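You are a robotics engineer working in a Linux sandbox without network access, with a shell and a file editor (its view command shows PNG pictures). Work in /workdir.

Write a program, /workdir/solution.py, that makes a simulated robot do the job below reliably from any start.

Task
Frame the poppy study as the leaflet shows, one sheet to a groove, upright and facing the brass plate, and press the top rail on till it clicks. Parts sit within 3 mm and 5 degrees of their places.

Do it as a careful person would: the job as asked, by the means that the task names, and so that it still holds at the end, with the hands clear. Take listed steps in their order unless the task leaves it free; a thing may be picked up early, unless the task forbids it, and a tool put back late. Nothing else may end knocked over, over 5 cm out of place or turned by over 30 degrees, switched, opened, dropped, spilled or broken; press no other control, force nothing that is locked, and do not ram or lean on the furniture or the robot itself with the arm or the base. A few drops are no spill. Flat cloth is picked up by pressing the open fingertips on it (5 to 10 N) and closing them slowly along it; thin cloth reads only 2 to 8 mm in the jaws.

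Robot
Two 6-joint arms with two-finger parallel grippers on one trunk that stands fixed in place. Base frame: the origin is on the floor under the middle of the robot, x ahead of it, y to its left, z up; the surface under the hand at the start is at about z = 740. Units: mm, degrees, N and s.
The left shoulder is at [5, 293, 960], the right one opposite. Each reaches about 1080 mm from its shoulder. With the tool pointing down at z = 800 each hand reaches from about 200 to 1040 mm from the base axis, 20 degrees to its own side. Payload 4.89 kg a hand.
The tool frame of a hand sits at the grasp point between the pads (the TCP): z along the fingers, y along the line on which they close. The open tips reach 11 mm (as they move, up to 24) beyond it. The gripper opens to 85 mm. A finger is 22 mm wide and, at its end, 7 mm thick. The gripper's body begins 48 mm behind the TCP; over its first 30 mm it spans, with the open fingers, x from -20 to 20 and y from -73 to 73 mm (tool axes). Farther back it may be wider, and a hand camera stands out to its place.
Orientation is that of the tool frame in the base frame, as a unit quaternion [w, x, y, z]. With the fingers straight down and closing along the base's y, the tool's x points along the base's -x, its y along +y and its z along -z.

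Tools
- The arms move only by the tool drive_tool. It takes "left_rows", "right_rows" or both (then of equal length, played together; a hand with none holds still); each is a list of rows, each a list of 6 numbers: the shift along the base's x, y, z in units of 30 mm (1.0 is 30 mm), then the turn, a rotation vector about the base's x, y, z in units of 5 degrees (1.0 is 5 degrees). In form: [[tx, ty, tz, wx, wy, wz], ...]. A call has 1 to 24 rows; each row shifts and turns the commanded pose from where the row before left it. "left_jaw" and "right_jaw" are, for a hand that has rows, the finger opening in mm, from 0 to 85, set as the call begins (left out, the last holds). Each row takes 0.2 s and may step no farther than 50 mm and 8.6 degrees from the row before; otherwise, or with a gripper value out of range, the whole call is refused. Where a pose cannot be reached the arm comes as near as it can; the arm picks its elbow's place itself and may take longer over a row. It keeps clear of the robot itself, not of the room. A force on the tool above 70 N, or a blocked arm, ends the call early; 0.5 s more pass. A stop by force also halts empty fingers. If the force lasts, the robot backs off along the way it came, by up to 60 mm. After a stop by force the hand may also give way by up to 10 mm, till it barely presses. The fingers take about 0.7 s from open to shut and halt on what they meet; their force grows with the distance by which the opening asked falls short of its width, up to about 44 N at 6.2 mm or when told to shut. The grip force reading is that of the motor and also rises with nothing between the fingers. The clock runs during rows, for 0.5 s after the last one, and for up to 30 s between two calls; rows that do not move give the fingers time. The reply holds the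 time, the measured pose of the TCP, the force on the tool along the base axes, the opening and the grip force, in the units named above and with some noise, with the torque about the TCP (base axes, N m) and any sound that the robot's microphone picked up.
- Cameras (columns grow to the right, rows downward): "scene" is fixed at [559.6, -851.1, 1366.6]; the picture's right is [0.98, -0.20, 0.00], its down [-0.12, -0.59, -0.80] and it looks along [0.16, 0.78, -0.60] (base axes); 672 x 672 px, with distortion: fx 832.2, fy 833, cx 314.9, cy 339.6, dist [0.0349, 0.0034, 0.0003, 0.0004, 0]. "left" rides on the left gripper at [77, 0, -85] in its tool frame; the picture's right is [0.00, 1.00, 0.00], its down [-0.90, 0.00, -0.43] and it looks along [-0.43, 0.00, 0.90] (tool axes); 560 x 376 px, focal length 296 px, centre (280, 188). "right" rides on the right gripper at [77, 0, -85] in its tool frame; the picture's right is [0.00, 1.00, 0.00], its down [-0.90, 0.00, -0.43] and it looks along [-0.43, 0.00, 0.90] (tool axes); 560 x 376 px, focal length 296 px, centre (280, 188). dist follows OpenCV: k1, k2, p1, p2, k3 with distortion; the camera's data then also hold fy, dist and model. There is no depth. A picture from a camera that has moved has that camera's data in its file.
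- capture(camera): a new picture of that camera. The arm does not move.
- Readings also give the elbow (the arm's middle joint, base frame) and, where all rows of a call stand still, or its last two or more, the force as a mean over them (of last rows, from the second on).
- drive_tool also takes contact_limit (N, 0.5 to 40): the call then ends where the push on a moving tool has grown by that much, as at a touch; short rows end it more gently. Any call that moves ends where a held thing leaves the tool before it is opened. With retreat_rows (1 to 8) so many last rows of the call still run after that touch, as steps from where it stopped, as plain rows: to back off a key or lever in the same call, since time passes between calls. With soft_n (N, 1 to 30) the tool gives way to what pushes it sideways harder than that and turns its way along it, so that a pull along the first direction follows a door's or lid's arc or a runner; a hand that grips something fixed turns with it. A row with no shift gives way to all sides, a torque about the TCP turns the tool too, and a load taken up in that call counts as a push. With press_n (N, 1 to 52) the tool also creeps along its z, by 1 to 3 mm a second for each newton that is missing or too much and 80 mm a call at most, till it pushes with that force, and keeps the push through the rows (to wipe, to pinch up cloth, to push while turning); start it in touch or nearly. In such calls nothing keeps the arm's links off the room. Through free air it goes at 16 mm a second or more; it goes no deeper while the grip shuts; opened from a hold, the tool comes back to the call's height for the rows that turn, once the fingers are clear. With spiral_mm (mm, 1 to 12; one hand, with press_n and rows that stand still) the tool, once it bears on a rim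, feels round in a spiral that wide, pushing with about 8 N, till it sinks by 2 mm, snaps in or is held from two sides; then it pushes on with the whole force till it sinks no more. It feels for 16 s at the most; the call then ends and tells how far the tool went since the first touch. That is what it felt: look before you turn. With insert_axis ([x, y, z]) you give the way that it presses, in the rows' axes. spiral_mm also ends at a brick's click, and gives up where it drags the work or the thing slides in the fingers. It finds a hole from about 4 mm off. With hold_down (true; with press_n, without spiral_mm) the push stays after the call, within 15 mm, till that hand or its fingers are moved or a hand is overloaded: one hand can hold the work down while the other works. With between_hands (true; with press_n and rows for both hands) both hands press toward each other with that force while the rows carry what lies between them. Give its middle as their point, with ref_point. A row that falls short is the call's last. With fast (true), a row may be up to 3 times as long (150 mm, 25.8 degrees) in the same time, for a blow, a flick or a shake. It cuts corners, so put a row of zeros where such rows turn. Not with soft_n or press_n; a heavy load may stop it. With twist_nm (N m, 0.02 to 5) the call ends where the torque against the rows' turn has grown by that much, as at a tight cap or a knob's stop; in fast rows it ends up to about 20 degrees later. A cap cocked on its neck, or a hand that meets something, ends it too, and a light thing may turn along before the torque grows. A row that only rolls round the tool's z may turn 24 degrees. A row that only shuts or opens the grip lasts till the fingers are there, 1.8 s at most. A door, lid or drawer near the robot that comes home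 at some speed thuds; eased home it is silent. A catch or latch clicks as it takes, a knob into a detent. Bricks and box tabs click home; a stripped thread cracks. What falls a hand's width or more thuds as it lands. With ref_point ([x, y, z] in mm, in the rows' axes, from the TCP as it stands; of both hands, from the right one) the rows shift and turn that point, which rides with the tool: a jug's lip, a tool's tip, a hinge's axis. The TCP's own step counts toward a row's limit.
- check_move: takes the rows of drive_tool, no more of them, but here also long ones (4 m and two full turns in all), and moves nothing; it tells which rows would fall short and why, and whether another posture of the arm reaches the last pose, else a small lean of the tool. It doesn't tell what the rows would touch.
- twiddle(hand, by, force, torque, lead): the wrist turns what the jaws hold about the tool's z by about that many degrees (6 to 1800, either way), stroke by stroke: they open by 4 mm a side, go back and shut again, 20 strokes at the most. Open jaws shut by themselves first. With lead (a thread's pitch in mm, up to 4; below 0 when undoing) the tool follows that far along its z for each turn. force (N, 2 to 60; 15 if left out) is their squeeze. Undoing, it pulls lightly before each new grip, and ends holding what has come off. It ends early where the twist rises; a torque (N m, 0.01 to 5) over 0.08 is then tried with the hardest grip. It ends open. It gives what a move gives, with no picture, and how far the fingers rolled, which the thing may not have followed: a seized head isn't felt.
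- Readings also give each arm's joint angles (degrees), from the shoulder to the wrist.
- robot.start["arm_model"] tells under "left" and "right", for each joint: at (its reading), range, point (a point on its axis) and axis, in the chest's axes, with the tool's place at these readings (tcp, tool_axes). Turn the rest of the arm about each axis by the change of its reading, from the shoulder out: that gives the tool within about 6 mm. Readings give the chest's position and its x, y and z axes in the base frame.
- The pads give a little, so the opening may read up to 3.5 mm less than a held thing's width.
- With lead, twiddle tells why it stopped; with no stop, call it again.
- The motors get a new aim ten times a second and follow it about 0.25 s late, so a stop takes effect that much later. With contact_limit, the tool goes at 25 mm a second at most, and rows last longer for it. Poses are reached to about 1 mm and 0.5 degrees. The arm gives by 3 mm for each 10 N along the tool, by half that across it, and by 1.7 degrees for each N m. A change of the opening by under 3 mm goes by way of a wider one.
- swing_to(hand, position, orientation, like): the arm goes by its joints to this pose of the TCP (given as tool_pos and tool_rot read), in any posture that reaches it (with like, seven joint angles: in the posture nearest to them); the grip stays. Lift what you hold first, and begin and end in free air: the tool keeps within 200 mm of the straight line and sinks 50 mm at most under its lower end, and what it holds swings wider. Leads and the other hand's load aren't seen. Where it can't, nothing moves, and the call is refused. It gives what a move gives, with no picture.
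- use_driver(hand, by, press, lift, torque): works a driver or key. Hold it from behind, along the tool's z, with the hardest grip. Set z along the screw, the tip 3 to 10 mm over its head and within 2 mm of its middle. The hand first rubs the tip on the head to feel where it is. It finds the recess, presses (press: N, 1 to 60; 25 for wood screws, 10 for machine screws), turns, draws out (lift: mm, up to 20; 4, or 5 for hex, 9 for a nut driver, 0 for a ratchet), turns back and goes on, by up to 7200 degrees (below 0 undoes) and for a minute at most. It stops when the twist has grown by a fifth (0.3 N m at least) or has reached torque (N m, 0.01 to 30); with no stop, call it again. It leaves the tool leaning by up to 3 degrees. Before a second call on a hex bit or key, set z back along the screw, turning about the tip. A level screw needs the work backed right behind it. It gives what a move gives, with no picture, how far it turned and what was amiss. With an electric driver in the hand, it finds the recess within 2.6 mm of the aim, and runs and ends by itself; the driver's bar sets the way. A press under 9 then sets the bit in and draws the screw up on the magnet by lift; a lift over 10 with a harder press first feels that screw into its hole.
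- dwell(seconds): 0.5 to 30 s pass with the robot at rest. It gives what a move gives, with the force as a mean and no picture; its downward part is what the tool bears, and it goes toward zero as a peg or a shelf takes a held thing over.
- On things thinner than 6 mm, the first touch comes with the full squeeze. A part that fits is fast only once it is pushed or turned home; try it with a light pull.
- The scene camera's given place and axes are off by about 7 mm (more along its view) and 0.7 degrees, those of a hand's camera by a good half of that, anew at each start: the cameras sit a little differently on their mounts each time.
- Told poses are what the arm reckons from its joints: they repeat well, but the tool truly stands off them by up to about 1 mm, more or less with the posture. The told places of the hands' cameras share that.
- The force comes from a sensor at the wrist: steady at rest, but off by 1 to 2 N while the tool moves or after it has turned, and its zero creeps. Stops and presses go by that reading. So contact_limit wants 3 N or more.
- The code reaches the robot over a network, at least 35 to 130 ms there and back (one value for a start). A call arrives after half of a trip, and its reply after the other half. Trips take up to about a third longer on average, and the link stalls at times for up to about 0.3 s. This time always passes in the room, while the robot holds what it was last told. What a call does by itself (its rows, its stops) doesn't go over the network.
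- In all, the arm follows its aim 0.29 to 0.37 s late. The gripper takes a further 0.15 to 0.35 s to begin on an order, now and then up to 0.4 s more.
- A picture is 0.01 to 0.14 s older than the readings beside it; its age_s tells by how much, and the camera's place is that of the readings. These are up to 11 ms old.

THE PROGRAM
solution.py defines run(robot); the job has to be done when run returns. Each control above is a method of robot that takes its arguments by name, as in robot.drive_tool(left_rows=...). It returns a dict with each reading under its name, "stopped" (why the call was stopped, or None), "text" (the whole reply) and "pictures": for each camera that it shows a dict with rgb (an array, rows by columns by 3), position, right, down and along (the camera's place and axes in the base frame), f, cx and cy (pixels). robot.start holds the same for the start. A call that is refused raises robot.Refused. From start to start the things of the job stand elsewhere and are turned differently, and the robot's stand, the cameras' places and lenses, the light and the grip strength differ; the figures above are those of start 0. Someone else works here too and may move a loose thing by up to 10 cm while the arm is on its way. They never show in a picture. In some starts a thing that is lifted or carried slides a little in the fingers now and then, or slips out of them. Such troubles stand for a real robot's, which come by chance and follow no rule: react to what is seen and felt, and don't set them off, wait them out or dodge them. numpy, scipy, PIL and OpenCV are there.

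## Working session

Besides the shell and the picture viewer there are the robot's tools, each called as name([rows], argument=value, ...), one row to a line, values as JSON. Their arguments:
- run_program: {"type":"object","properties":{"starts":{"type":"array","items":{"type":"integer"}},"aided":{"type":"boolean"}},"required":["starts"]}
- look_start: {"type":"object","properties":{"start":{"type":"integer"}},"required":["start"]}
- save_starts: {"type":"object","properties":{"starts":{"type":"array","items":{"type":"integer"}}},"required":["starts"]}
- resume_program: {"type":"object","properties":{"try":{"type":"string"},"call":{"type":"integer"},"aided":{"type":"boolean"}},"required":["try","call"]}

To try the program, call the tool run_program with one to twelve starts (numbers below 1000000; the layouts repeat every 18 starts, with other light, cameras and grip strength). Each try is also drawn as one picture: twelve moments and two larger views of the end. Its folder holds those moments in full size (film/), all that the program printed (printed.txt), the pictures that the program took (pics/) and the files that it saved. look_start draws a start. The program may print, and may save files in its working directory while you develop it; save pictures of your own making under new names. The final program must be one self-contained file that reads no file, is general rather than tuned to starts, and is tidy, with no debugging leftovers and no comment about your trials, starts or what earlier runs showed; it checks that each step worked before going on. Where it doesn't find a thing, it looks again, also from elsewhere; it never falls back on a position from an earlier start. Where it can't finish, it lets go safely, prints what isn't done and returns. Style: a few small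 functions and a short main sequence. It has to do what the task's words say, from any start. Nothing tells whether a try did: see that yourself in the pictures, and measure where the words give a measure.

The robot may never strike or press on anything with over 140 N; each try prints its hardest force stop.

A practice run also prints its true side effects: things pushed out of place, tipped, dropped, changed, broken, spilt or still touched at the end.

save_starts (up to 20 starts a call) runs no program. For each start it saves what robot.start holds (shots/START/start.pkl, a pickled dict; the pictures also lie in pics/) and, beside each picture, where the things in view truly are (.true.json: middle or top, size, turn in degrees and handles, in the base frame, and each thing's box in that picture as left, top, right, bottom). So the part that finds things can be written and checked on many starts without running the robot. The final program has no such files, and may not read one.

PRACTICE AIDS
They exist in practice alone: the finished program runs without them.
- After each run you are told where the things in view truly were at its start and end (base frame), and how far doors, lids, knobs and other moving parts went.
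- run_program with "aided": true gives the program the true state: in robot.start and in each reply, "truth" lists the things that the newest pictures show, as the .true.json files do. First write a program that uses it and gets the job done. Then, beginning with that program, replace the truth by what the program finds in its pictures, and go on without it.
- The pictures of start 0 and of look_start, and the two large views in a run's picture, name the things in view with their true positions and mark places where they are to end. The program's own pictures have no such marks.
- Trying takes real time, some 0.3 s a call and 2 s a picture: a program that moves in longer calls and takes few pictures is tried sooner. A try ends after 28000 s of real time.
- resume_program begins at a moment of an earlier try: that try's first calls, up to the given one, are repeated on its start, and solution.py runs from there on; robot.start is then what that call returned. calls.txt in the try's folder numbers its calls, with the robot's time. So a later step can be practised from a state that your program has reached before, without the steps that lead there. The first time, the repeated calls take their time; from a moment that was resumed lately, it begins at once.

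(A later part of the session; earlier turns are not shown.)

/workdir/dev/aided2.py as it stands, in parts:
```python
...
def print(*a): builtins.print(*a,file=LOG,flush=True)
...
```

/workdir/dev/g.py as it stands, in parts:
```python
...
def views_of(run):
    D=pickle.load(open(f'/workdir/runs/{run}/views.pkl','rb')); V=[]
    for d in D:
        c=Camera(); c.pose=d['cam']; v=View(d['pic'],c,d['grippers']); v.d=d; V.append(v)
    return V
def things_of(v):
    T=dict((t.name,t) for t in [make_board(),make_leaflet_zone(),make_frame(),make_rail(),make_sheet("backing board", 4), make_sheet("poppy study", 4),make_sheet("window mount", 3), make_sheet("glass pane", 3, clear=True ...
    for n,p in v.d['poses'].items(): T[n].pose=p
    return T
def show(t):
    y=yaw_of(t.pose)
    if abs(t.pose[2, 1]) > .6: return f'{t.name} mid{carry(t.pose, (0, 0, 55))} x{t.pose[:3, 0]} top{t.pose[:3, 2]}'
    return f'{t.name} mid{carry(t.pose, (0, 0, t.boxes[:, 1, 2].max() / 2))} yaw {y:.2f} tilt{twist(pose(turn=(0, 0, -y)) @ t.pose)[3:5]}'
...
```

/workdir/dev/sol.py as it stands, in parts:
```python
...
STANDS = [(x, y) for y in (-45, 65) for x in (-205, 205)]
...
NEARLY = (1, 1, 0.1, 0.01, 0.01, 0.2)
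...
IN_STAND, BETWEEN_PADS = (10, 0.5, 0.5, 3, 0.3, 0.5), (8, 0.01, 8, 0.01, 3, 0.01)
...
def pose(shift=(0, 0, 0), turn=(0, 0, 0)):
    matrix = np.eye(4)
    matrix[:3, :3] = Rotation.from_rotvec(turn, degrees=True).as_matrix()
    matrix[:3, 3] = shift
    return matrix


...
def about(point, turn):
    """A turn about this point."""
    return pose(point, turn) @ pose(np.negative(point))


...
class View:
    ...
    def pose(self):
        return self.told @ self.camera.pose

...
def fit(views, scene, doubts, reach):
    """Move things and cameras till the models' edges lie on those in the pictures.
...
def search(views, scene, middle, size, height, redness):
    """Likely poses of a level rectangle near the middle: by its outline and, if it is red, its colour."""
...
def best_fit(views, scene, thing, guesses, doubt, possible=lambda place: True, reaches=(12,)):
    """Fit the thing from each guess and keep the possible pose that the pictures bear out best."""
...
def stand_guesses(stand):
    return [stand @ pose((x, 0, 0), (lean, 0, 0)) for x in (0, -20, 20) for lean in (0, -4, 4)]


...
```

```bash
cd /workdir && cat dev/vision.py; sed -n 332,366p dev/task.py
```

```text
"""Frame the poppy study: four sheets go into their grooves, then the top rail is pressed on.

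The right hand works; the left hand's camera watches what it holds. Things are found by fitting
box models to the edges in the hand cameras' pictures. Lengths are in mm, angles in degrees.
A thing's own axes: x along it, y toward its back, z up from its foot.
"""
from itertools import product

import cv2
import numpy as np
from scipy.optimize import linear_sum_assignment
from scipy.spatial.transform import Rotation

TABLE_Z, BOARD_Z = 740.0, 748.0
STANDS = [(x, y) for y in (-45, 65) for x in (-205, 205)]
SHEET_HEIGHT, RAIL_HEIGHT = 110.0, 19.0
SHEET_MIDDLE = np.array([0, 0, SHEET_HEIGHT / 2])
POST_TOP, GROOVE_FLOOR, PEG_TOP = 138.0, 27.0, 148.0
GROOVES = (13.5, 4.5, -4.5, -13.5)
# Faces against the board's wood (brightness, red, blue): backing, the study's sky and back, mount.
FACES = [(-0.42, -0.1, 0.28), (0.0, -0.25, 0.45), (-0.2, 0.03, 0.05), (0.03, -0.08, 0.15)]
SKY = 0.2

CAMERA_AT, SIGHT = np.array([77.0, 0.0, -85.0]), 15.0
WORK_AREA, SEARCH_RADII = (665, -260), (350,) * 6 + (110,) * 4 + (40,) * 2
VANTAGES = [(-65, 0), (65, 0), (-15, -190), (-15, 190), (155, 0), (-125, 0)]
PARK = {"left": (450, 300, 1100), "right": (520, -500, 1100)}
CLEAR_Z, CARRY_Z = 990.0, 1035.0
GRIP_DEPTH, TRIES, STILL = 28.0, 8, [0.0] * 6
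NUDGES = (0, 0, 1.2, -1.2, 0, 2, -2, 0.6, -0.6)
SLIDING_GAP, SCOOP_SLOPES, BESIDE_ARM = 30.0, (30, 35, 40), -705.0
CAMERA_BOX = np.array([(50, -25, -120), (105, 25, -55)])
HALF_TURN = np.diag([-1.0, -1.0, 1.0, 1.0])
EITHER_WAY = [np.eye(4), HALF_TURN]

# Shares of a thing's edges that a picture must bear out.
SURE, GOOD, FAIR = 0.82, 0.6, 0.35
# How far a pose may be off: three shifts and three turns, in the thing's own axes.
FIXED = (0.01,) * 6
LEVEL, ON_BOARD = (10, 10, 3, 0.01, 0.01, 3), (10, 10, 0.1, 0.01, 0.01, 3)
NEARLY = (1, 1, 0.1, 0.01, 0.01, 0.2)
MOUNT, NEARLY_MOUNT = (5, 5, 5, 1, 1, 1), (1, 1, 1, 0.2, 0.2, 0.2)
IN_STAND, BETWEEN_PADS = (10, 0.5, 0.5, 3, 0.3, 0.5), (8, 0.01, 8, 0.01, 3, 0.01)
SHEET_IN_HAND, RAIL_IN_HAND = (8, 0.3, 8, 0.2, 3, 0.2), (8, 0.5, 8, 1.5, 3, 0.2)
LYING, FALLEN, ACROSS = (10, 10, 4, 8, 3, 3), (10, 5, 10, 8, 3, 4), (0.01, 10, 0.01, 0.01, 0.01, 3)


class Failure(Exception):
    """A step could not be done."""


class Missed(Exception):
    """The part has left the fingers, or is not where they expected it."""


# ---------------------------------------------------------------- poses and shapes

def pose(shift=(0, 0, 0), turn=(0, 0, 0)):
    matrix = np.eye(4)
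    matrix[:3, :3] = Rotation.from_rotvec(turn, degrees=True).as_matrix()
    matrix[:3, 3] = shift
    return matrix


def twist(matrix):
    """The six numbers that pose() makes this matrix from."""
    return np.r_[matrix[:3, 3], Rotation.from_matrix(matrix[:3, :3]).as_rotvec(degrees=True)]


def inverse(matrix):
    return np.linalg.inv(matrix)


def carry(matrix, points):
    return np.asarray(points, float) @ matrix[:3, :3].T + matrix[:3, 3]


def yaw_of(matrix):
    return np.degrees(np.arctan2(-matrix[0, 1], matrix[1, 1]))


def footprint(thing):
    """The level pose on the board's plane that lies under the thing's middle and runs along it."""
    x, y, _ = carry(thing.pose, thing.boxes[0].mean(0))
    return pose((x, y, BOARD_Z), (0, 0, np.degrees(np.arctan2(thing.pose[1, 0], thing.pose[0, 0]))))


def about(point, turn):
    """A turn about this point."""
    return pose(point, turn) @ pose(np.negative(point))


def grid(*axes):
    return np.array(list(product(*axes)), float)


def box(x, y, z):
    """Lower and upper corner of a box; a single number is a half-width."""
    return np.array([sorted(s) if np.ndim(s) else (-s, s) for s in (x, y, z)], float).T


def inside(points, boxes, margin=0.0):
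    points = points[:, None]
    return ((points > boxes[:, 0] - margin) & (points < boxes[:, 1] + margin)).all(2).any(1)


def bounds(matrix, boxes):
    """The upright boxes that enclose these boxes after a move."""
    middle = carry(matrix, np.mean(boxes, 1))
    half = np.ptp(boxes, axis=1) / 2 @ np.abs(matrix[:3, :3]).T
    return np.stack([middle - half, middle + half], 1)


def is_clear(place, boxes, things, margin=1.5):
    """Whether these boxes, at this pose, keep off the table and these things."""
    def meet(ones, others):
        ones, others = ones[:, None], np.asarray(others)
        return ((ones[..., 0, :] < others[:, 1] + margin) & (ones[..., 1, :] > others[:, 0] - margin)).all(2)

    moves = [inverse(thing.pose) @ place for thing in things]
    return bounds(place, boxes)[:, 0, 2].min() > TABLE_Z + margin and not any(
        (meet(bounds(move, boxes), thing.boxes) & meet(bounds(inverse(move), thing.boxes), boxes).T).any()
        for move, thing in zip(moves, things))


def edge_samples(boxes, spacing):
    """Points and directions along the edges of the solid that the boxes make up."""
    points, directions = [], []
    for (low, high), axis in product(boxes, range(3)):
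        count = max(1, round((high - low)[axis] / spacing))
        places = [(low[k], high[k]) for k in range(3)]
        places[axis] = np.linspace(low[axis], high[axis], 2 * count + 1)[1::2]
        samples = grid(*places)
        around = grid(*[(0,) if k == axis else (-0.1, 0.1) for k in range(3)])
        on_edge = sum(inside(samples + step, boxes) for step in around) % 2 == 1
        points.append(samples[on_edge])
        directions.append(np.tile(np.eye(3)[axis], (on_edge.sum(), 1)))
    return np.vstack(points), np.vstack(directions)


class Thing:
    """A rigid thing made of boxes, with the pose at which it was last seen."""

    def __init__(self, name, boxes, spacing=4.0, skip=None, clear=False):
        self.name, self.boxes, self.clear = name, np.array(boxes), clear
        points, directions = edge_samples(self.boxes, spacing)
        keep = ~inside(points, np.array(skip)) if skip else np.ones(len(points), bool)
        self.points, self.directions = points[keep], directions[keep]
        self.width = np.ptp(self.boxes[0, :, 1])
        self.pose = self.stand = None


def make_board():
    cheeks = [box((x - 50, x + 50), (y + 2.5 * s, y + 14.5 * s), (0, 18))
              for x, y in STANDS for s in (-1, 1)]
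    slots = [box((x - 51, x + 51), (y - 3, y + 3), (-1, 19)) for x, y in STANDS]
    return Thing("framing board", [box(300, 130, (-8, 0))] + cheeks, 7.0, slots)


def make_frame():
    posts = [box((69 * s, 98 * s), 22, (14, POST_TOP)) for s in (-1, 1)]
    base, sill, plate = box(105, 50, (0, 14)), box(69, 22, (14, 32)), box(35, (-44, -28), (14, 14.6))
    return Thing("box frame", [base, sill, plate] + posts, skip=[box(80, 21.5, (15, 150))])


def make_sheet(name, thickness, clear=False):
    return Thing(name, [box(75, thickness / 2, (0, SHEET_HEIGHT))], 3.0, clear=clear)


def make_rail():
    return Thing("top rail", [box(98, 22, (0, RAIL_HEIGHT))], 3.0)


def make_leaflet_zone():
    """The space behind the board, in the board's axes, where the leaflet leans; it is kept out of."""
    return Thing("leaflet", [box(600, (205, 500), (-8, 40)), box(600, (230, 500), (40, 260))], 99, clear=True)


def make_table_edge():
    return Thing("table's edge", [box(500, (0, 100), (-20, 0))], 8.0,
                 [box(510, (1, 101), 21), box(510, 1, (-21, -1))])


def tip_reach(gap):
    """How far the fingertips stand beyond the TCP at this opening."""
    return 24 - 13 * (gap / 85) ** 2.5


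def gripper_boxes(gap):
    """Fingertips, links and body of a gripper, in tool axes."""
    half, tip = gap / 2, tip_reach(gap)
    fingers = [box(11, (s * half, s * (half + 8)), (tip - 20, tip)) for s in (-1, 1)]
    knuckles = [box(13, (s * half, s * (half + 22)), (tip - 48, tip - 20)) for s in (-1, 1)]
    links = [box(20, (s * half, s * (half + 45)), (-48, tip - 48)) for s in (-1, 1)]
    return np.array(fingers + knuckles + links + [box(38, 73, (-200, -48))])


# ---------------------------------------------------------------- seeing

class Camera:
    """A hand's camera; pose is how it truly sits against its told place."""

    def __init__(self):
        self.pose = np.eye(4)


class View:
    """One picture, with the grippers that may hide things in it."""

    def __init__(self, picture, camera, grippers):
        self.image = cv2.GaussianBlur(picture["rgb"].astype(np.float32), (0, 0), 0.6)
        self.told = pose(picture["position"])
        axes = np.array([picture["right"], picture["down"], picture["along"]]).T
        self.told[:3, :3] = Rotation.from_matrix(axes).as_matrix()
        self.f, self.centre = picture["f"], np.array([picture["cx"], picture["cy"]]) - 0.5
        self.camera, self.grippers = camera, grippers

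    @property
    def pose(self):
        return self.told @ self.camera.pose

    def pixels(self, points):
        local = carry(inverse(self.pose), points)
        return local[:, :2] / np.maximum(local[:, 2:], 1) * self.f + self.centre

    def colours(self, pixels):
        """Colours at a 2-d array of pixels."""
        return cv2.remap(self.image, pixels.astype(np.float32), None, cv2.INTER_LINEAR,
                         borderMode=cv2.BORDER_REPLICATE)

    def shows(self, points, things=()):
        """Which points lie in the picture, hidden neither by a gripper nor by these things."""
        pixels = self.pixels(points)
        seen = ((pixels > 3) & (pixels < np.array(self.image.shape[1::-1]) - 4)).all(1)
        solids = [(t.pose, t.boxes + [[0.05], [-0.05]]) for t in things if not t.clear]
        solids += [(tool, boxes + [[-2], [2]]) for tool, boxes in self.grippers]
        for place, boxes in solids:
            local = inverse(place)
            eye = carry(local, self.pose[:3, 3])
            rays = carry(local, points[seen]) - eye + 1e-9
            cuts = (boxes[:, :, None] - eye) / rays
            enter, leave = cuts.min(1).max(2), cuts.max(1).min(2)
            seen[seen] = ~((enter < leave) & (enter > 0) & (enter < 1)).any(0)
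        return seen


def match_edges(view, thing, scene, reach):
    """Pair the thing's visible edge points with edges in the picture, up to reach pixels off.

    Gives the points, their edges' normals, where along these the picture's edges lie, and how
    clear each is (0 to 1).
    """
    world = carry(thing.pose, thing.points)
    pixels = view.pixels(world)
    along = view.pixels(world + thing.directions @ thing.pose[:3, :3].T) - pixels
    length = np.linalg.norm(along, axis=1)
    use = view.shows(world, scene) & (length > 0.15)
    if use.sum() < 10:
        return None
    pixels, along = pixels[use], along[use] / length[use, None]
    normals = along[:, ::-1] * (1, -1)
    offsets = np.arange(-reach - 5, reach + 5.1, 0.5)
    line = pixels[:, None] + offsets[:, None] * normals[:, None]
    profile = sum(view.colours(line + s * along[:, None]) for s in (-1.5, 0, 1.5)) / 3
    slope = np.linalg.norm(np.gradient(profile, 0.5, axis=1), axis=2)
    before, after = np.roll(slope, 1, 1), np.roll(slope, -1, 1)
    peaks = (slope >= before) & (slope > after)
    peaks[:, [0, -1]] = False
    clarity = peaks * slope ** 2 / (slope ** 2 + 8.0 ** 2)
    rows = np.arange(len(pixels))

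    near = cv2.GaussianBlur(clarity, (9, 1), 1.2 + reach / 10)
    shifts = grid(*[np.arange(-reach, reach + 0.1, 0.5 if reach < 6 else 1)] * 2)
    shifts = shifts[np.linalg.norm(shifts, axis=1) <= reach]
    columns = np.rint((shifts @ normals.T - offsets[0]) * 2).astype(int)
    votes = near[rows, columns].sum(1) * (1 - 0.1 * (shifts ** 2).sum(1) / (reach ** 2 + 1))
    expected = normals @ shifts[votes.argmax()]

    spread = 1.0 + reach / 10
    liked = clarity * np.exp(-0.5 * ((offsets - expected[:, None]) / spread) ** 2)
    best = rows, liked.argmax(1)
    bend = np.minimum(before[best] + after[best] - 2 * slope[best], -1e-6)
    found = offsets[best[1]] + np.clip(0.25 * (before[best] - after[best]) / bend, -0.25, 0.25)
    weight = clarity[best] * (np.abs(found - expected) < 2.5 * spread)
    return thing.points[use], normals, (pixels * normals).sum(1) + found, weight


def edge_errors(view, thing, points, normals, targets):
    """Pixel errors of matched points, and how they change with the thing's and the camera's pose."""
    to_camera = inverse(view.pose) @ thing.pose
    seen = carry(to_camera, points)
    flat = seen[:, :2] / seen[:, 2:]
    errors = ((flat * view.f + view.centre) * normals).sum(1) - targets
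    push = np.c_[normals, -(flat * normals).sum(1)] * view.f / seen[:, 2:]
    own = push @ to_camera[:3, :3]
    return errors, {thing: np.c_[own, np.radians(np.cross(points, own))],
                    view.camera: -np.c_[push, np.radians(np.cross(seen, push))]}


def fit(views, scene, doubts, reach):
    """Move things and cameras till the models' edges lie on those in the pictures.

    doubts gives, for each thing or camera that may move, how far off its pose may be (3 shifts,
    3 turns). The scene's things may hide each other.
    """
    slots = {item: slice(6 * k, 6 * k + 6) for k, item in enumerate(doubts)}
    first = {item: item.pose for item in doubts}
    stiffness = 1 / np.concatenate(list(doubts.values())) ** 2
    for radius in (reach, reach // 2, reach // 4, 0, 0):
        pairs = [(view, thing, match_edges(view, thing, scene, radius))
                 for view in views for thing in doubts if isinstance(thing, Thing)]
        pairs = [pair for pair in pairs if pair[2]]
        for tolerance in (radius + 1, radius / 3 + 0.7, 0.7, 0.5):
            system = np.diag(stiffness)
            pull = stiffness * np.concatenate([twist(inverse(first[i]) @ i.pose) for i in doubts])
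            for view, thing, (points, normals, targets, weight) in pairs:
                errors, parts = edge_errors(view, thing, points, normals, targets)
                slopes = np.zeros((len(errors), len(pull)))
                for item in parts.keys() & slots.keys():
                    slopes[:, slots[item]] = parts[item]
                weighted = slopes.T * weight / (1 + (errors / tolerance) ** 2) / 2
                system += weighted @ slopes
                pull += weighted @ errors
            step = -np.linalg.solve(system, pull)
            for item, slot in slots.items():
                item.pose = item.pose @ pose(step[slot][:3], step[slot][3:])


def support(views, thing, scene):
    """The share of the thing's visible edges that the pictures bear out."""
    borne, visible = 0, 0
    for view in views:
        if matched := match_edges(view, thing, scene, 0):
            errors, _ = edge_errors(view, thing, *matched[:3])
            borne += np.sum((np.abs(errors) < 1.0) & (matched[3] > 0.3))
            visible += len(errors)
    return borne / max(visible, len(thing.points) / 5)


def calibrate(view, scene, things):
    """Find how the view's camera sits, from things whose places are known."""
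    tried = []
    for turn in grid((-1.3, 0, 1.3), (-1.3, 0, 1.3), (0,)):
        view.camera.pose = pose(turn=turn)
        fit([view], scene, {**dict.fromkeys(things, FIXED), view.camera: MOUNT}, 6)
        tried.append((sum(support([view], thing, scene) for thing in things), view.camera.pose))
    view.camera.pose = max(tried, key=lambda result: result[0])[1]


def colour_of(views, thing, points, scene):
    """The median colour at these points of a thing."""
    world = carry(thing.pose, points)
    found = np.vstack([view.colours(view.pixels(world)[None])[0][view.shows(world, scene)]
                       for view in views])
    if len(found) < len(points) / 3:
        raise Failure(f"the {thing.name} is hidden")
    return np.median(found, 0) + 1


def plan_view(views, scene, points, redness):
    """At a level grid of points: whether it is redder than this (-1 to 1), and its edges.

    An edge is a complex number whose angle is twice that of the edge's normal.
    """
    red, edges, looks = 0, 0, 0
    flat, shape = points.reshape(-1, 3), points.shape[:2]
    for view in views:
        rgb = np.log(view.colours(view.pixels(flat).reshape(*shape, 2)) + 5)
        dy, dx = np.gradient(rgb, axis=(0, 1))
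        seen = view.shows(flat, scene).reshape(shape)
        red += seen * np.clip((rgb[..., 0] - rgb[..., 1] - redness) / 0.07, -1, 1)
        edges += seen * ((dx + 1j * dy) ** 2).sum(2) / ((dx ** 2 + dy ** 2).sum(2) + 0.003)
        looks += seen
    red, edges = red / np.maximum(looks, 1), edges / np.maximum(looks, 1)
    for thing in scene:
        taken = inside(carry(inverse(thing.pose), flat), thing.boxes, 5).reshape(shape)
        red[taken], edges[taken] = -1, 0
    return red, edges


def search(views, scene, middle, size, height, redness):
    """Likely poses of a level rectangle near the middle: by its outline and, if it is red, its colour."""
    def contrast(image, plus, minus):
        kernel = plus / plus.sum() - minus / minus.sum()
        return cv2.filter2D(image, -1, kernel, borderType=cv2.BORDER_CONSTANT)

    cell = 3.0
    xs, ys = np.arange(400, 1050, cell), np.arange(-950, 450, cell)
    points = np.stack(np.broadcast_arrays(xs, ys[:, None], BOARD_Z + height), 2)
    red, edges = plan_view(views, scene, points, redness or 0)
    span = np.arange(-(n := int(np.hypot(*size) / 2 / cell) + 5), n + 1) * cell
    yaws, scores = np.arange(-180, 0, 2), []
    for turn in np.exp(-1j * np.radians(yaws)):
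        local = (span + 1j * span[:, None]) * turn
        end, side = np.abs(local.real) - size[0] / 2, np.abs(local.imag) - size[1] / 2
        beyond = np.maximum(end, side)
        outline = np.abs(beyond) < 4
        scores.append(contrast((edges * turn ** 2).real, outline & (end > side), outline & (side > end)))
        if redness is not None:
            scores[-1] += contrast(red, beyond < 0, (beyond > 0) & (beyond < 12))
    best, best_yaw = np.max(scores, 0), yaws[np.argmax(scores, 0)]
    guesses = []
    for radius in SEARCH_RADII:
        best[np.linalg.norm(points[..., :2] - middle, axis=2) > radius] = -9
        row, column = np.unravel_index(best.argmax(), best.shape)
        guesses.append(pose(points[row, column] - (0, 0, height), (0, 0, best_yaw[row, column])))
        cv2.circle(best, (int(column), int(row)), 8, -9, -1)
    return guesses


def best_fit(views, scene, thing, guesses, doubt, possible=lambda place: True, reaches=(12,)):
    """Fit the thing from each guess and keep the possible pose that the pictures bear out best."""
    tried = [(0.0, thing.pose)]
    for guess, reach in product(guesses, reaches):
        thing.pose = guess
        solids = list({*scene, thing})
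        fit(views, solids, {thing: doubt}, reach)
        if possible(thing.pose):
            tried.append((support(views, thing, solids), thing.pose))
    score, thing.pose = max(tried, key=lambda result: result[0])
    return score

    The rear fingertip is held a little lower, to catch an edge, and the two close far enough to
    hold the mount's border. Tells whether there was room.
    """
    (bench.watcher if hand is bench.hand else bench.hand).park()
    along = np.degrees(np.arctan2(line[1], line[0])) % 180 - 90
    lean = pose(turn=4 * np.cross(shift, (0, 0, 1)) / np.linalg.norm(shift))
    solids, others = [*gripper_boxes(SLIDING_GAP), CAMERA_BOX], bench.scene(part, bench.board)
    for spot, pitch, heading in product(spots, (0, 20, -25), (along, along - 180 * np.sign(along))):
        tips = pose(carry(part.pose, spot)) @ lean @ downward((0, 0, 0), heading, pitch)
        start = tips @ pose((0, 0, -tip_reach(SLIDING_GAP)))
        end = pose(shift) @ start
        way = [pose(shift * share) @ raised(start, 8) for share in np.linspace(0, 1, 12)]
        if (all(is_clear(tool, solids, others) for tool in way)
                and hand.can_visit(at_height(start, CLEAR_Z), start, end, at_height(end, CLEAR_Z))):
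            break
    else:
        return False
    hand.travel(raised(start, 25), jaw=SLIDING_GAP)
    if not hand.reach(raised(start, -25), force=3):
        hand.drive([STILL] * 4, jaw=18, press_n=4)
        hand.drive(rows_between(start, end, 4), press_n=6)
        hand.drive([STILL] * 3, jaw=24)
        part.pose = pose(shift) @ part.pose
    return True


# ---------------------------------------------------------------- sheets

def sheet_grip(*places):
    """The grip on a sheet's top edge, whichever way round suits the wrist at these places."""
    grip = downward((0, 0, SHEET_HEIGHT + tip_reach(0) - GRIP_DEPTH))
    return min(grip, grip @ HALF_TURN, key=lambda g: max(abs(yaw_of(p @ g)) for p in places))
```

```bash
cd /workdir && python3 - <<'E'
import glob,re,collections
sc=collections.defaultdict(list)
for f in sorted(glob.glob('runs/0[34]*_start*/log.txt')):
    L=open(f).read().splitlines()
    for i,l in enumerate(L):
        if '== pick_from_stand' in l:
            name=l.split('pick_from_stand')[1].strip()
            s=None;res=None
            for m in L[i+1:i+80]:
                if s is None and 'best_fit' in m and name in m:
                    s=float(re.search(r'\] \d+ ([\d.]+) ',m).group(1))
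                if 'pick_from_stand' in m and ('->' in m or '!!' in m):
                    res=m.split('pick_from_stand')[1].strip();break
            if s is not None: sc[(name,res)].append((s,f.split('/')[1]))
for k,v in sorted(sc.items(),key=str):
    v.sort()
    print(k,len(v),'low',v[:6],'high',v[-4:])
E
```

```text
('backing board', 'False') 7 low [(0.27, '036_start47'), (0.34, '031_start37'), (0.34, '036_start43'), (0.35, '030_start42'), (0.35, '036_start39'), (0.35, '036_start40')] high [(0.35, '030_start42'), (0.35, '036_start39'), (0.35, '036_start40'), (0.36, '030_start41')]
('backing board', 'True') 62 low [(0.9, '041_start63'), (0.91, '041_start67'), (0.92, '041_start64'), (0.93, '040_start54'), (0.93, '041_start71'), (0.94, '040_start62')] high [(1.0, '041_start68'), (1.0, '041_start69'), (1.0, '043_start59'), (1.0, '043_start65')]
('glass pane', 'False') 10 low [(0.25, '033_start42'), (0.26, '032_start42'), (0.27, '034_start41'), (0.27, '034_start42'), (0.28, '035_start42'), (0.29, '033_start37')] high [(0.31, '032_start37'), (0.31, '033_start41'), (0.32, '034_start37'), (0.36, '035_start46')]
('glass pane', 'True') 48 low [(0.74, '032_start42'), (0.74, '034_start42'), (0.76, '033_start42'), (0.76, '041_start63'), (0.77, '042_start64'), (0.78, '036_start43')] high [(0.9, '035_start37'), (0.9, '038_start48'), (0.92, '041_start71'), (0.94, '040_start57')]
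('poppy study', 'False') 26 low [(0.34, '043_start56'), (0.36, '037_start48'), (0.38, '043_start63'), (0.4, '036_start39'), (0.41, '036_start47'), (0.41, '043_start56')] high [(0.57, '038_start38'), (0.58, '037_start38'), (0.58, '037_start45'), (0.6, '039_start38')]
('poppy study', 'Missed()') 12 low [(0.6, '043_start59'), (0.61, '038_start38'), (0.62, '037_start38'), (0.62, '037_start38'), (0.62, '043_start59'), (0.62, '043_start59')] high [(0.64, '039_start38'), (0.64, '043_start59'), (0.65, '038_start38'), (0.66, '043_start59')]
('poppy study', 'True') 63 low [(0.92, '038_start48'), (0.93, '040_start54'), (0.95, '040_start57'), (0.96, '030_start42'), (0.97, '031_start42'), (0.97, '034_start42')] high [(1.0, '041_start68'), (1.0, '042_start65'), (1.0, '043_start56'), (1.0, '043_start59')]
('window mount', 'False') 15 low [(0.31, '037_start51'), (0.32, '037_start48'), (0.33, '031_start41'), (0.34, '030_start42'), (0.34, '031_start42'), (0.35, '032_start42')] high [(0.39, '032_start41'), (0.4, '030_start41'), (0.4, '032_start37'), (0.43, '033_start41')]
('window mount', 'True') 56 low [(0.65, '040_start56'), (0.71, '039_start47'), (0.86, '041_start63'), (0.87, '042_start63'), (0.89, '041_start65'), (0.9, '041_start67')] high [(0.99, '042_start65'), (1.0, '037_start48'), (1.0, '041_start70'), (1.0, '043_start65')]
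```

```bash
cd /workdir && grep -n "==\|!!\|HOOK\|poppy study (\[" runs/043_start63/log.txt | cut -c1-160 | sed -n 20,140p
```

```text
147: == pick_from_stand poppy study
155:  == find_board
164: == pick_fallen poppy study
165:  == find_fallen poppy study
171:  == find_table_edge poppy study
179:  == slide poppy study
186:         * poppy study ([703.0, -463.0, 768.0], -89.0, 90, [766.0, 770.0])
189:         * poppy study ([704.0, -556.0, 768.0], -89.0, 90, [766.0, 770.0])
191:         * poppy study ([704.0, -626.0, 746.0], -89.0, 90, [740.0, 752.0])
194:  == find_fallen poppy study
201:  == slide poppy study
209:         * poppy study ([704.0, -627.0, 746.0], -89.0, 90, [740.0, 752.0])
211:         * poppy study ([704.0, -636.0, 742.0], -90.0, 90, [740.0, 744.0])
214:  == find_fallen poppy study
221:  == slide poppy study
227:         * poppy study ([701.0, -636.0, 742.0], -90.0, 90, [740.0, 744.0])
229:         * poppy study ([608.0, -639.0, 742.0], -92.0, 90, [740.0, 744.0])
231:         * poppy study ([507.0, -645.0, 742.0], -92.0, 90, [740.0, 744.0])
234:  == find_fallen poppy study
241:  == slide poppy study
247:         * poppy study ([506.0, -646.0, 742.0], -92.0, 90, [740.0, 744.0])
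249:         * poppy study ([507.0, -720.0, 742.0], -92.0, 90, [740.0, 744.0])
252:  == find_fallen poppy study
264:  == scoop poppy study
270:         * poppy study ([510.0, -719.0, 757.0], -92.0, 106, [740.0, 773.0])
272:         * poppy study ([521.0, -719.0, 767.0], -92.0, 116, [741.0, 793.0])
274:         * poppy study ([521.0, -720.0, 866.0], -92.0, 116, [839.0, 893.0])
276:         * poppy study ([562.0, -722.0, 980.0], -92.0, 180, [925.0, 1036.0])
277:  == is_upright poppy study
279:         * poppy study ([665.0, -261.0, 981.0], 90.0, 180, [925.0, 1036.0])
286:  == turn_over poppy study
290:         * poppy study ([557.0, -725.0, 997.0], 91.0, 130, [959.0, 1035.0])
292:         * poppy study ([556.0, -724.0, 792.0], 90.0, 130, [754.0, 830.0])
294:         * poppy study ([556.0, -724.0, 776.0], 90.0, 129, [740.0, 813.0])
296:         * poppy study ([559.0, -724.0, 773.0], 90.0, 125, [740.0, 806.0])
298:         * poppy study ([569.0, -724.0, 742.0], 90.0, 90, [740.0, 744.0])
300:  !! pick_fallen Missed()
302: == pick_from_stand poppy study
310:  == find_board
319: == pick_fallen poppy study
320:  == find_fallen poppy study
326:  == find_table_edge poppy study
334:  == slide poppy study
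340:         * poppy study ([571.0, -724.0, 742.0], 90.0, 90, [740.0, 744.0])
342:         * poppy study ([524.0, -700.0, 742.0], 64.0, 90, [740.0, 744.0])
345:  == find_fallen poppy study
352:  == slide poppy study
358:         * poppy study ([526.0, -701.0, 742.0], 64.0, 90, [740.0, 744.0])
360:         * poppy study ([522.0, -701.0, 742.0], 64.0, 90, [740.0, 744.0])
363:  == find_fallen poppy study
370:  == slide poppy study
376:         * poppy study ([522.0, -702.0, 742.0], 64.0, 90, [740.0, 744.0])
378:         * poppy study ([521.0, -721.0, 742.0], 64.0, 90, [740.0, 744.0])
381:  == find_fallen poppy study
393:  == scoop poppy study
400:   !! scoop Failure('the fallen poppy study is out of reach')
401:  !! pick_fallen Failure('the fallen poppy study is out of reach')
402: !! frame_sheet Failure('the fallen poppy study is out of reach')
```

```bash
cd /workdir && for r in 040_start56 039_start47; do echo $r; grep -n -A22 "== pick_from_stand window mount" runs/$r/log.txt | cut -c1-170 | head -60; done; cat dev/g.py
```

```text
040_start56
185: == pick_from_stand window mount
186-  #70 121.0 l [449.1, 299.4, 1100.2] -0.0 F [0.3, -0.1, 0.3] gap 85.3 0.3   
187-  #71 122.5 r [771.4, -308.6, 990.3] 88.9 F [-0.1, 0.2, 0.0] gap 0.0 33.2   
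188-  #72 125.7 r [723.4, -514.0, 985.1] -0.7 F [-1.8, 2.6, -4.5] gap 37.9 0.2 {'right_jaw': 38}  
189-  view 22 right
190-  #74 129.0 r [788.2, -515.0, 989.7] 88.9 F [0.1, -0.3, 0.1] gap 37.9 0.1   
191-  #75 130.3 r [788.4, -515.0, 938.0] 89.4 F [0.1, 0.4, 0.2] gap 37.9 0.0   
192-  view 23 right
193-  fit [22, 23] framing board mid[ 726.6  -308.37  755.75] yaw -90.91 tilt[-0. -0.] [0.45 0.89]
194-  best_fit [22, 23] 9 0.98 window mount mid[ 792.08 -514.34  802.68] yaw -90.88 tilt[-4.37  0.11]
195-  #77 132.1 r [788.9, -513.8, 889.3] 89.0 F [-0.1, -0.1, -0.4] gap 37.9 0.1   
196-  #78 134.4 r [788.4, -514.0, 852.1] 89.0 F [0.2, 0.2, 0.0] gap 37.9 0.1 {'contact_limit': 5.0}  
197-  #79 136.6 r [788.4, -514.1, 851.9] 89.0 F [0.1, 0.3, 0.0] gap 2.8 34.8 {'right_jaw': 0}  
198-        * window mount ([788.0, -514.0, 803.0], -91.0, 0, [748.0, 858.0])
199- -> pick_from_stand True
200- #80 138.6 r [788.2, -514.3, 956.3] 89.0 F [0.9, -0.1, -0.8] gap 0.0 33.2  STOP  the held thing left the tool; the commanded  
201-       * window mount ([795.0, -514.0, 803.0], -91.0, 7, [748.0, 858.0])
202- #81 140.5 r [787.3, -513.7, 958.0] 89.0 F [-0.1, 0.0, 0.1] gap 18.1 0.0 {'right_jaw': 18.0}  
203: == pick_from_stand window mount
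204-  #82 141.6 r [787.5, -513.9, 989.5] 89.0 F [0.7, 0.2, 0.1] gap 18.1 0.1   
205-  #83 144.8 r [724.4, -513.4, 986.6] -0.9 F [-2.1, 2.6, -4.3] gap 37.9 0.1 {'right_jaw': 38}  
206-  view 24 right
207-  #85 148.1 r [787.8, -514.8, 989.5] 89.4 F [-0.4, 0.2, -0.1] gap 37.9 0.1   
208-  #86 149.4 r [788.5, -513.9, 938.2] 88.7 F [-0.2, 0.2, 0.3] gap 37.9 0.0   
209-  view 25 right
210-  fit [24, 25] framing board mid[ 726.45 -308.55  755.8 ] yaw -90.91 tilt[-0. -0.] [0.69 0.99]
211-  best_fit [24, 25] 9 0.65 window mount mid[ 793.43 -514.85  804.5 ] yaw -90.88 tilt[-4.38  0.29]
212-  #88 151.2 r [787.5, -514.6, 888.3] 89.2 F [0.1, 0.3, 0.6] gap 37.9 0.2   
213-  #89 153.5 r [788.5, -515.2, 853.5] 89.2 F [-0.1, 0.1, -0.2] gap 37.9 0.1 {'contact_limit': 5.0}  
214-  #90 155.9 r [788.5, -515.2, 853.5] 89.2 F [0.1, 0.3, 0.1] gap 2.8 35.4 {'right_jaw': 0}  
215-        * window mount ([789.0, -514.0, 803.0], -91.0, 0, [748.0, 858.0])
216- -> pick_from_stand True
217- #91 158.8 r [788.2, -515.0, 1034.5] 89.2 F [-0.3, 0.4, -0.6] gap 2.8 35.1   
218-       * window mount ([788.0, -514.0, 984.0], -91.0, 0, [929.0, 1039.0])
219- == lower_sheet window mount
220-  == line_up window mount
221-   #92 160.9 r [762.5, -309.6, 1032.4] 89.2 F [-0.4, 0.1, -0.8] gap 2.8 35.3   
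222-         * window mount ([763.0, -308.0, 982.0], -91.0, 0, [927.0, 1037.0])
223-   == measure window mount
224-    #93 164.7 l [624.5, -243.7, 1052.2] -25.1 F [-0.3, -0.9, 0.6] gap 85.3 0.1   
225-          * window mount ([763.0, -309.0, 982.0], -91.0, 0, [927.0, 1037.0])
039_start47
435: == pick_from_stand window mount
436-  #220 407.6 l [450.4, 299.1, 1100.4] -0.1 F [-0.8, -1.3, -1.1] gap 85.2 0.2   
437-  #221 409.1 r [702.9, -286.1, 989.7] 6.9 F [0.0, 0.0, 0.4] gap 0.0 31.3   
438-  #222 411.1 r [695.3, -478.6, 986.1] 0.7 F [1.0, 1.3, 0.5] gap 38.1 0.0 {'right_jaw': 38}  
439-  view 56 right
440-  #224 414.5 r [761.7, -479.2, 989.5] 90.6 F [0.8, 3.6, 1.9] gap 38.1 0.0   
441-  #225 415.8 r [761.0, -477.5, 938.2] 91.1 F [0.5, 3.4, 1.9] gap 38.1 0.1   
442-  view 57 right
443-  fit [56, 57] framing board mid[ 692.43 -273.51  755.73] yaw -89.22 tilt[-0. -0.] [0.41 0.9 ]
444-  best_fit [56, 57] 9 0.71 window mount mid[ 765.32 -477.45  803.67] yaw -89.30 tilt[-4.5  -0.07]
445-  #227 417.6 r [759.8, -477.9, 888.5] 90.6 F [1.3, 3.7, 1.2] gap 38.1 0.0   
446-  #228 419.9 r [761.2, -477.3, 852.3] 90.6 F [-0.4, 0.1, 1.1] gap 38.1 0.1 {'contact_limit': 5.0}  
447-  #229 422.2 r [761.2, -477.3, 852.3] 90.6 F [-0.6, -0.3, 0.6] gap 2.8 33.2 {'right_jaw': 0}  
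448-        * window mount ([761.0, -478.0, 803.0], -89.0, 0, [748.0, 858.0])
449- -> pick_from_stand True
450- #230 425.1 r [760.6, -478.0, 1035.3] 90.6 F [-0.6, 0.1, -0.1] gap 2.8 33.6   
451-       * window mount ([761.0, -478.0, 986.0], -89.0, 0, [931.0, 1041.0])
452- == lower_sheet window mount
453-  == line_up window mount
454-   #231 428.1 r [702.1, -276.8, 1032.1] 6.9 F [-1.3, -3.9, -1.4] gap 2.8 33.0   
455-         * window mount ([702.0, -276.0, 983.0], -173.0, 0, [927.0, 1038.0])
456-   == measure window mount
457-    #232 431.6 l [689.8, -125.2, 1051.3] -84.8 F [1.1, 0.6, -3.7] gap 85.2 0.1   
import sys, pickle, importlib.util
sys.path.insert(0,'/workdir/dev')
import numpy as np, cv2
np.set_printoptions(precision=2, suppress=True, linewidth=200)
exec(open('/workdir/dev/vision.py').read()+open('/workdir/dev/task.py').read())
def views_of(run):
    D=pickle.load(open(f'/workdir/runs/{run}/views.pkl','rb')); V=[]
    for d in D:
        c=Camera(); c.pose=d['cam']; v=View(d['pic'],c,d['grippers']); v.d=d; V.append(v)
    return V
def things_of(v):
    T=dict((t.name,t) for t in [make_board(),make_leaflet_zone(),make_frame(),make_rail(),make_sheet("backing board", 4), make_sheet("poppy study", 4),make_sheet("window mount", 3), make_sheet("glass pane", 3, clear=True)])
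    for n,p in v.d['poses'].items(): T[n].pose=p
    return T
def show(t):
    y=yaw_of(t.pose)
    if abs(t.pose[2, 1]) > .6: return f'{t.name} mid{carry(t.pose, (0, 0, 55))} x{t.pose[:3, 0]} top{t.pose[:3, 2]}'
    return f'{t.name} mid{carry(t.pose, (0, 0, t.boxes[:, 1, 2].max() / 2))} yaw {y:.2f} tilt{twist(pose(turn=(0, 0, -y)) @ t.pose)[3:5]}'
def draw(views, things, name='a', k=1.0, cols=2):
    ims=[]
    for v in views:
        im=cv2.resize(v.d['pic']['rgb'],None,fx=k,fy=k,interpolation=cv2.INTER_CUBIC).copy()
        for t in things:
            if t.pose is None: continue
            w=carry(t.pose,t.points); s=v.shows(w,[x for x in things if x.pose is not None])
            for p in v.pixels(w[s]): cv2.circle(im,(int(round((p[0]+.5)*k-.5)),int(round((p[1]+.5)*k-.5))),0,(255,0,255),-1)
        ims.append(im)
    while len(ims)%cols and len(ims)>cols: ims.append(np.zeros_like(ims[0]))
    im=np.vstack([np.hstack(ims[i:i+cols]) for i in range(0,len(ims),cols)])
    cv2.imwrite(f'/workdir/v/{name}.png',im[...,::-1])
```

```bash
cd /workdir && cat > /tmp/s.py <<'E'
exec(open('/workdir/dev/g.py').read())
import re,glob
def cases(run):
    L=open(f'runs/{run}/log.txt').read().splitlines(); out=[]
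    for i,l in enumerate(L):
        if '== pick_from_stand' in l:
            name=l.split('pick_from_stand')[1].strip()
            for m in L[i+1:i+30]:
                if 'best_fit' in m and name in m:
                    g=re.search(r'\[(\d+), (\d+)\] \d+ ([\d.]+) .*mid\[\s*(\S+)\s+(\S+)',m)
                    out.append((name,int(g[1]),int(g[2]),float(g[3]),float(g[4]),float(g[5])));break
    return out
for run in sys.argv[1:]:
    V=views_of(run)
    for name,a,b,s,x,y in cases(run):
        T=things_of(V[b]); views=[V[a],V[b]]; board=T['framing board']; sh=T[name]
        sc=lambda:[t for t in T.values() if t.pose is not None]
        fit(views,sc(),{board:NEARLY},4)
        st=min([board.pose@pose((*p,0)) for p in STANDS],key=lambda p:np.hypot(p[0,3]-x,p[1,3]-y))
        res=[]
        for gs in (stand_guesses(st),[st @ pose((x, 0, 0)) @ about((0,0,9),(lean, 0, 0)) for x in (0, -20, 20) for lean in (0, -3.5, 3.5,-7,7)]):
            res.append(round(best_fit(views,sc(),sh,gs,IN_STAND),2))
        print(run,name,s,res,show(sh))
E
python3 /tmp/s.py 040_start56 039_start47 043_start59 041_start63 038_start38
```

```text
040_start56 backing board 1.0 [np.float64(1.0), np.float64(1.0)] backing board mid[ 795.2  -104.58  802.61] yaw -90.91 tilt[0.13 0.05]
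040_start56 poppy study 0.99 [np.float64(0.99), np.float64(1.0)] poppy study mid[ 678.62 -512.44  802.49] yaw -91.00 tilt[0.31 0.05]
040_start56 window mount 0.98 [np.float64(0.98), np.float64(0.98)] window mount mid[ 791.91 -514.37  802.7 ] yaw -90.91 tilt[-4.55  0.09]
040_start56 window mount 0.65 [np.float64(0.66), np.float64(0.96)] window mount mid[ 793.95 -514.53  802.61] yaw -90.86 tilt[-7.1   0.06]
040_start56 glass pane 0.82 [np.float64(0.81), np.float64(0.81)] glass pane mid[ 685.35 -103.21  802.66] yaw -90.94 tilt[0.23 0.14]
039_start47 backing board 1.0 [np.float64(1.0), np.float64(1.0)] backing board mid[755.09 -67.92 802.51] yaw -89.24 tilt[ 0.27 -0.03]
039_start47 poppy study 0.99 [np.float64(0.99), np.float64(0.99)] poppy study mid[ 650.83 -479.22  802.54] yaw -89.28 tilt[ 0.31 -0.03]
039_start47 poppy study 0.56 [np.float64(0.56), np.float64(0.56)] poppy study mid[ 650.77 -455.77  801.55] yaw -88.98 tilt[-0.35 -0.01]
039_start47 poppy study 0.43 [np.float64(0.43), np.float64(0.43)] poppy study mid[ 650.31 -451.68  802.59] yaw -89.57 tilt[-0.05 -0.16]
039_start47 window mount 0.71 [np.float64(0.62), np.float64(0.99)] window mount mid[ 765.93 -477.55  802.64] yaw -89.21 tilt[-7.   -0.01]
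039_start47 glass pane 0.81 [np.float64(0.81), np.float64(0.82)] glass pane mid[645.27 -69.36 802.21] yaw -89.19 tilt[0.46 0.02]
043_start59 backing board 1.0 [np.float64(1.0), np.float64(1.0)] backing board mid[756.98  -4.78 802.91] yaw -91.41 tilt[ 0.13 -0.03]
043_start59 poppy study 1.0 [np.float64(1.0), np.float64(1.0)] poppy study mid[ 637.25 -412.22  802.72] yaw -91.31 tilt[0.13 0.05]
043_start59 poppy study 0.6 [np.float64(0.62), np.float64(0.62)] poppy study mid[ 640.72 -412.21  802.84] yaw -91.59 tilt[-3.43  0.08]
043_start59 poppy study 0.63 [np.float64(0.65), np.float64(0.63)] poppy study mid[ 643.19 -411.65  801.51] yaw -91.33 tilt[-7.25  0.03]
043_start59 poppy study 0.64 [np.float64(0.63), np.float64(0.66)] poppy study mid[ 643.67 -412.22  801.78] yaw -91.22 tilt[-7.59  0.13]
043_start59 poppy study 0.62 [np.float64(0.63), np.float64(0.67)] poppy study mid[ 638.76 -388.97  801.54] yaw -90.53 tilt[-0.03  0.1 ]
043_start59 poppy study 0.66 [np.float64(0.66), np.float64(0.63)] poppy study mid[ 643.48 -411.79  801.39] yaw -91.39 tilt[-7.45  0.1 ]
043_start59 poppy study 0.62 [np.float64(0.59), np.float64(0.63)] poppy study mid[ 643.56 -411.85  801.52] yaw -91.36 tilt[-7.57 -0.03]
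043_start59 poppy study 0.62 [np.float64(0.63), np.float64(0.65)] poppy study mid[ 644.02 -412.03  801.41] yaw -91.15 tilt[-7.9   0.08]
041_start63 backing board 0.9 [np.float64(0.87), np.float64(0.93)] backing board mid[757.65 -52.67 801.36] yaw -89.76 tilt[ 0.28 -0.  ]
041_start63 poppy study 0.98 [np.float64(0.98), np.float64(0.98)] poppy study mid[ 648.48 -462.17  802.15] yaw -89.85 tilt[-0.28  0.07]
041_start63 window mount 0.86 [np.float64(0.87), np.float64(0.93)] window mount mid[ 762.02 -462.2   801.74] yaw -89.75 tilt[-4.83  0.14]
041_start63 glass pane 0.76 [np.float64(0.79), np.float64(0.77)] glass pane mid[647.62 -53.43 801.42] yaw -89.78 tilt[ 0.1 -0.1]
038_start38 backing board 0.99 [np.float64(0.99), np.float64(0.99)] backing board mid[ 795.45 -105.48  801.89] yaw -90.87 tilt[0.01 0.05]
038_start38 poppy study 0.99 [np.float64(0.99), np.float64(1.0)] poppy study mid[ 678.6  -512.98  802.32] yaw -90.97 tilt[0.34 0.01]
038_start38 poppy study 0.65 [np.float64(0.62), np.float64(0.62)] poppy study mid[ 684.95 -513.08  800.89] yaw -91.44 tilt[-7.97 -0.18]
038_start38 poppy study 0.61 [np.float64(0.64), np.float64(0.66)] poppy study mid[ 684.61 -513.46  801.16] yaw -90.75 tilt[-7.44 -0.21]
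038_start38 poppy study 0.57 [np.float64(0.55), np.float64(0.61)] poppy study mid[ 687.03 -513.46  800.67] yaw -91.32 tilt[-10.21  -0.33]
038_start38 poppy study 0.5 [np.float64(0.41), np.float64(0.41)] poppy study mid[ 678.82 -486.74  802.21] yaw -91.34 tilt[-0.25  0.01]
038_start38 poppy study 0.42 [np.float64(0.44), np.float64(0.44)] poppy study mid[ 678.25 -503.95  802.25] yaw -91.19 tilt[0.13 0.02]
```

```bash
cd /workdir && cat /tmp/p.py && cat dev/tail.py | head -120 && cat dev/trace.txt
```

```text
import re
def sub(path, pairs):
    s=open(path).read()
    for a,b in pairs:
        assert s.count(a)==1,(s.count(a),a)
        s=s.replace(a,b)
    open(path,'w').write(s)


# ======== DEBUG TAIL ========
import pickle, builtins, time, traceback
np.set_printoptions(precision=2, suppress=True, linewidth=200)
_LOG = open('log.txt', 'w'); _TR = {}; _V = []; _B = []; _D = [0]
def _log(*a): builtins.print(' ' * _D[0] + ' '.join(str(x) for x in a), file=_LOG, flush=True)
def _show(t):
    if t.pose is None: return t.name + ' None'
    y = yaw_of(t.pose)
    if abs(t.pose[2, 1]) > .6: return f'{t.name} mid{carry(t.pose, (0, 0, 55))} x{t.pose[:3, 0]} top{t.pose[:3, 2]}'
    return f'{t.name} mid{carry(t.pose, (0, 0, t.boxes[:, 1, 2].max() / 2))} yaw {y:.2f} tilt{twist(pose(turn=(0, 0, -y)) @ t.pose)[3:5]}'
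def _upd(r):
    for t in r.get('truth') or []:
        if 'size' in t:
            v = (t['centre'], t['yaw'], t['tilt'], t['foot_top_z'])
            if _TR.get(t['name']) != v: _log('      *', t['name'], v)
            _TR[t['name']] = v
class _Robot:
    def __init__(s, r): s.r = r; s.start = r.start; s.Refused = r.Refused; s.n = 0; _upd(r.start)
    def __getattr__(s, k): return getattr(s.r, k)
    def capture(s, **k):
        r = s.r.capture(**k); s.n += 1; s.pic = r['pictures'][k['camera']]; _upd(r); return r
    def check_move(s, **k):
        r = s.r.check_move(**k); s.n += 1; _log('check', r['text'][:150]); return r
    def drive_tool(s, **k):
        l = s.r.drive_tool(**k); s.n += 1
        for h in ('left', 'right'):
            if h + '_rows' not in k: continue
            T = np.eye(4); T[:3, :3] = Rotation.from_quat(np.roll(l[h + '_tool_rot'], -1)).as_matrix()
            extra = [x for x in l['text'].split('\n') if not x.startswith(('left', 'right', 'chest', 'time', 'stopped'))]
            _log(f'#{s.n}', l['time_s'], h[0], l[h + '_tool_pos'], round(yaw_of(T), 1), 'F', l[h + '_wrist_force'], 'gap', l[h + '_finger_gap'], l[h + '_finger_force'],
                 {a: b for a, b in k.items() if 'rows' not in a} or '', ('STOP ' + l['stopped'].split(':', 1)[-1][:45]) if l['stopped'] else '', extra or '')
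        _upd(l); return l
_look = Bench.look
def _look2(self, hand, tool=None, jaw=None):
    v = _look(self, hand, tool, jaw); v.n = len(_V); _log('view', v.n, hand.side)
    if not _B: _B.append(self)
    _V.append(dict(pic=self.robot.pic, hand=hand.side, grippers=v.grippers, truth=dict(_TR), view=v, cam=hand.camera.pose, poses={t.name: t.pose for t in self.scene()}))
    return v
Bench.look = _look2
def _wrap(name, after=None):
    f = globals()[name]
    def g(*a, **k):
        names = [x.name for x in a if isinstance(x, Thing)]
        if not after: _log('==', name, *names); _D[0] += 1
        try:
            r = f(*a, **k)
        except Exception as e:
            _log('!!', name, repr(e)); raise
        finally:
            if not after: _D[0] -= 1
        if after: after(r, *a, **k)
        elif isinstance(r, (bool, np.bool_)): _log('->', name, r)
        return r
    globals()[name] = g
_Q = [0]
_bf = best_fit
def best_fit(views, scene, thing, guesses, *a, **k):
    _Q[0] += 1; r = _bf(views, scene, thing, guesses, *a, **k); _Q[0] -= 1
    _log('best_fit', [v.n for v in views], len(guesses), f'{r:.2f}', _show(thing)); return r
_cal = calibrate
def calibrate(view, scene, things):
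    _Q[0] += 1; _cal(view, scene, things); _Q[0] -= 1
def _afit(r, views, scene, doubts, *a, **k):
    if _Q[0]: return
    _Q[0] += 1
    for i in doubts:
        _log('fit', [v.n for v in views], *((_show(i), np.array([support([v], i, scene) for v in views])) if isinstance(i, Thing) else ('cam', twist(i.pose))))
    _Q[0] -= 1
    for v in views: _V[v.n].update(cam=v.camera.pose, poses={t.name: t.pose for t in scene})
_wrap('fit', _afit)
_wrap('support', lambda r, v, t, s: _Q[0] or _log('support', [x.n for x in v], t.name, f'{r:.2f}'))
_wrap('misfit', lambda r, p, q: r > 20 or _log('misfit', f'{r:.2f}', twist(inverse(q) @ p)))
_wrap('colour_of', lambda r, v, t, *a: _log('colour', t.name, r))
_wrap('sky_in', lambda r, v, t: _log('sky', v.n, f'{r:.2f}'))
for _n in TRACE:
    if _n in globals(): _wrap(_n)
# HOOK: topple a sheet on purpose to practise picking it up
_pfs = pick_from_stand; _done = set()
def pick_from_stand(bench, sheet, seat):
    ok = _pfs(bench, sheet, seat); hand = bench.hand
    way = HOOK.get(sheet.name.split()[0])
    if ok and way and sheet.name not in _done:
        _done.add(sheet.name); _log('HOOK topple', sheet.name, way)
        base = sheet.pose @ pose((0, 7 * way, 19.5))
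        hand.move(raised(hand.pose, 24), step=8)
        hand.move(raised(base @ pose(turn=(-8 * way, 0, 0)) @ inverse(hand.hold), 3), step=8)
        hand.part = None
        hand.drive([STILL] * 2 + [[0, 0, 1.2, 0, 0, 0]] * 3 + [STILL] * 3, jaw=60)
        raise Missed
    return ok
_pr = press_rail
def press_rail(bench):
    if HOOK.get('railmiss') and 'rail' not in _done:
        _done.add('rail'); return False
    return _pr(bench)
_lu = line_up
def line_up(bench, part, seat, gate):
    _lu(bench, part, seat, gate)
    if HOOK.get('railoff') and part is bench.rail and 'off' not in _done:
        _done.add('off'); a = time.time() * 1000 % 6.283; d = HOOK['railoff'] * np.array([np.cos(a), np.sin(a), 0]); _log('HOOK off', d)
        bench.hand.move(pose(d) @ bench.hand.pose)
    if HOOK.get('sheetoff') and part is not bench.rail and part.name + 'off' not in _done:
        _done.add(part.name + 'off'); a = time.time() * 1000 % 6.283; d = HOOK['sheetoff'] * np.array([np.cos(a), np.sin(a), 0]); _log('HOOK off', d)
        bench.hand.move(pose(d) @ bench.hand.pose)
if HOOK.get('deaf'):
    Hand.heard = property(lambda s: '', lambda s, v: None)
_run = run
def run(robot):
    try: _run(_Robot(robot))
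    finally:
        _log('cpu', time.process_time())
        pickle.dump([{k: x for k, x in v.items() if k != 'view'} for v in _V], open('views.pkl', 'wb'))
survey name_sheets measure line_up pick_from_stand pick_fallen slide scoop turn_over find_table_edge make_room lower_sheet feel_seated frame_sheet pick_rail press_rail fit_rail  find_board find_frame find_fallen  is_upright
```

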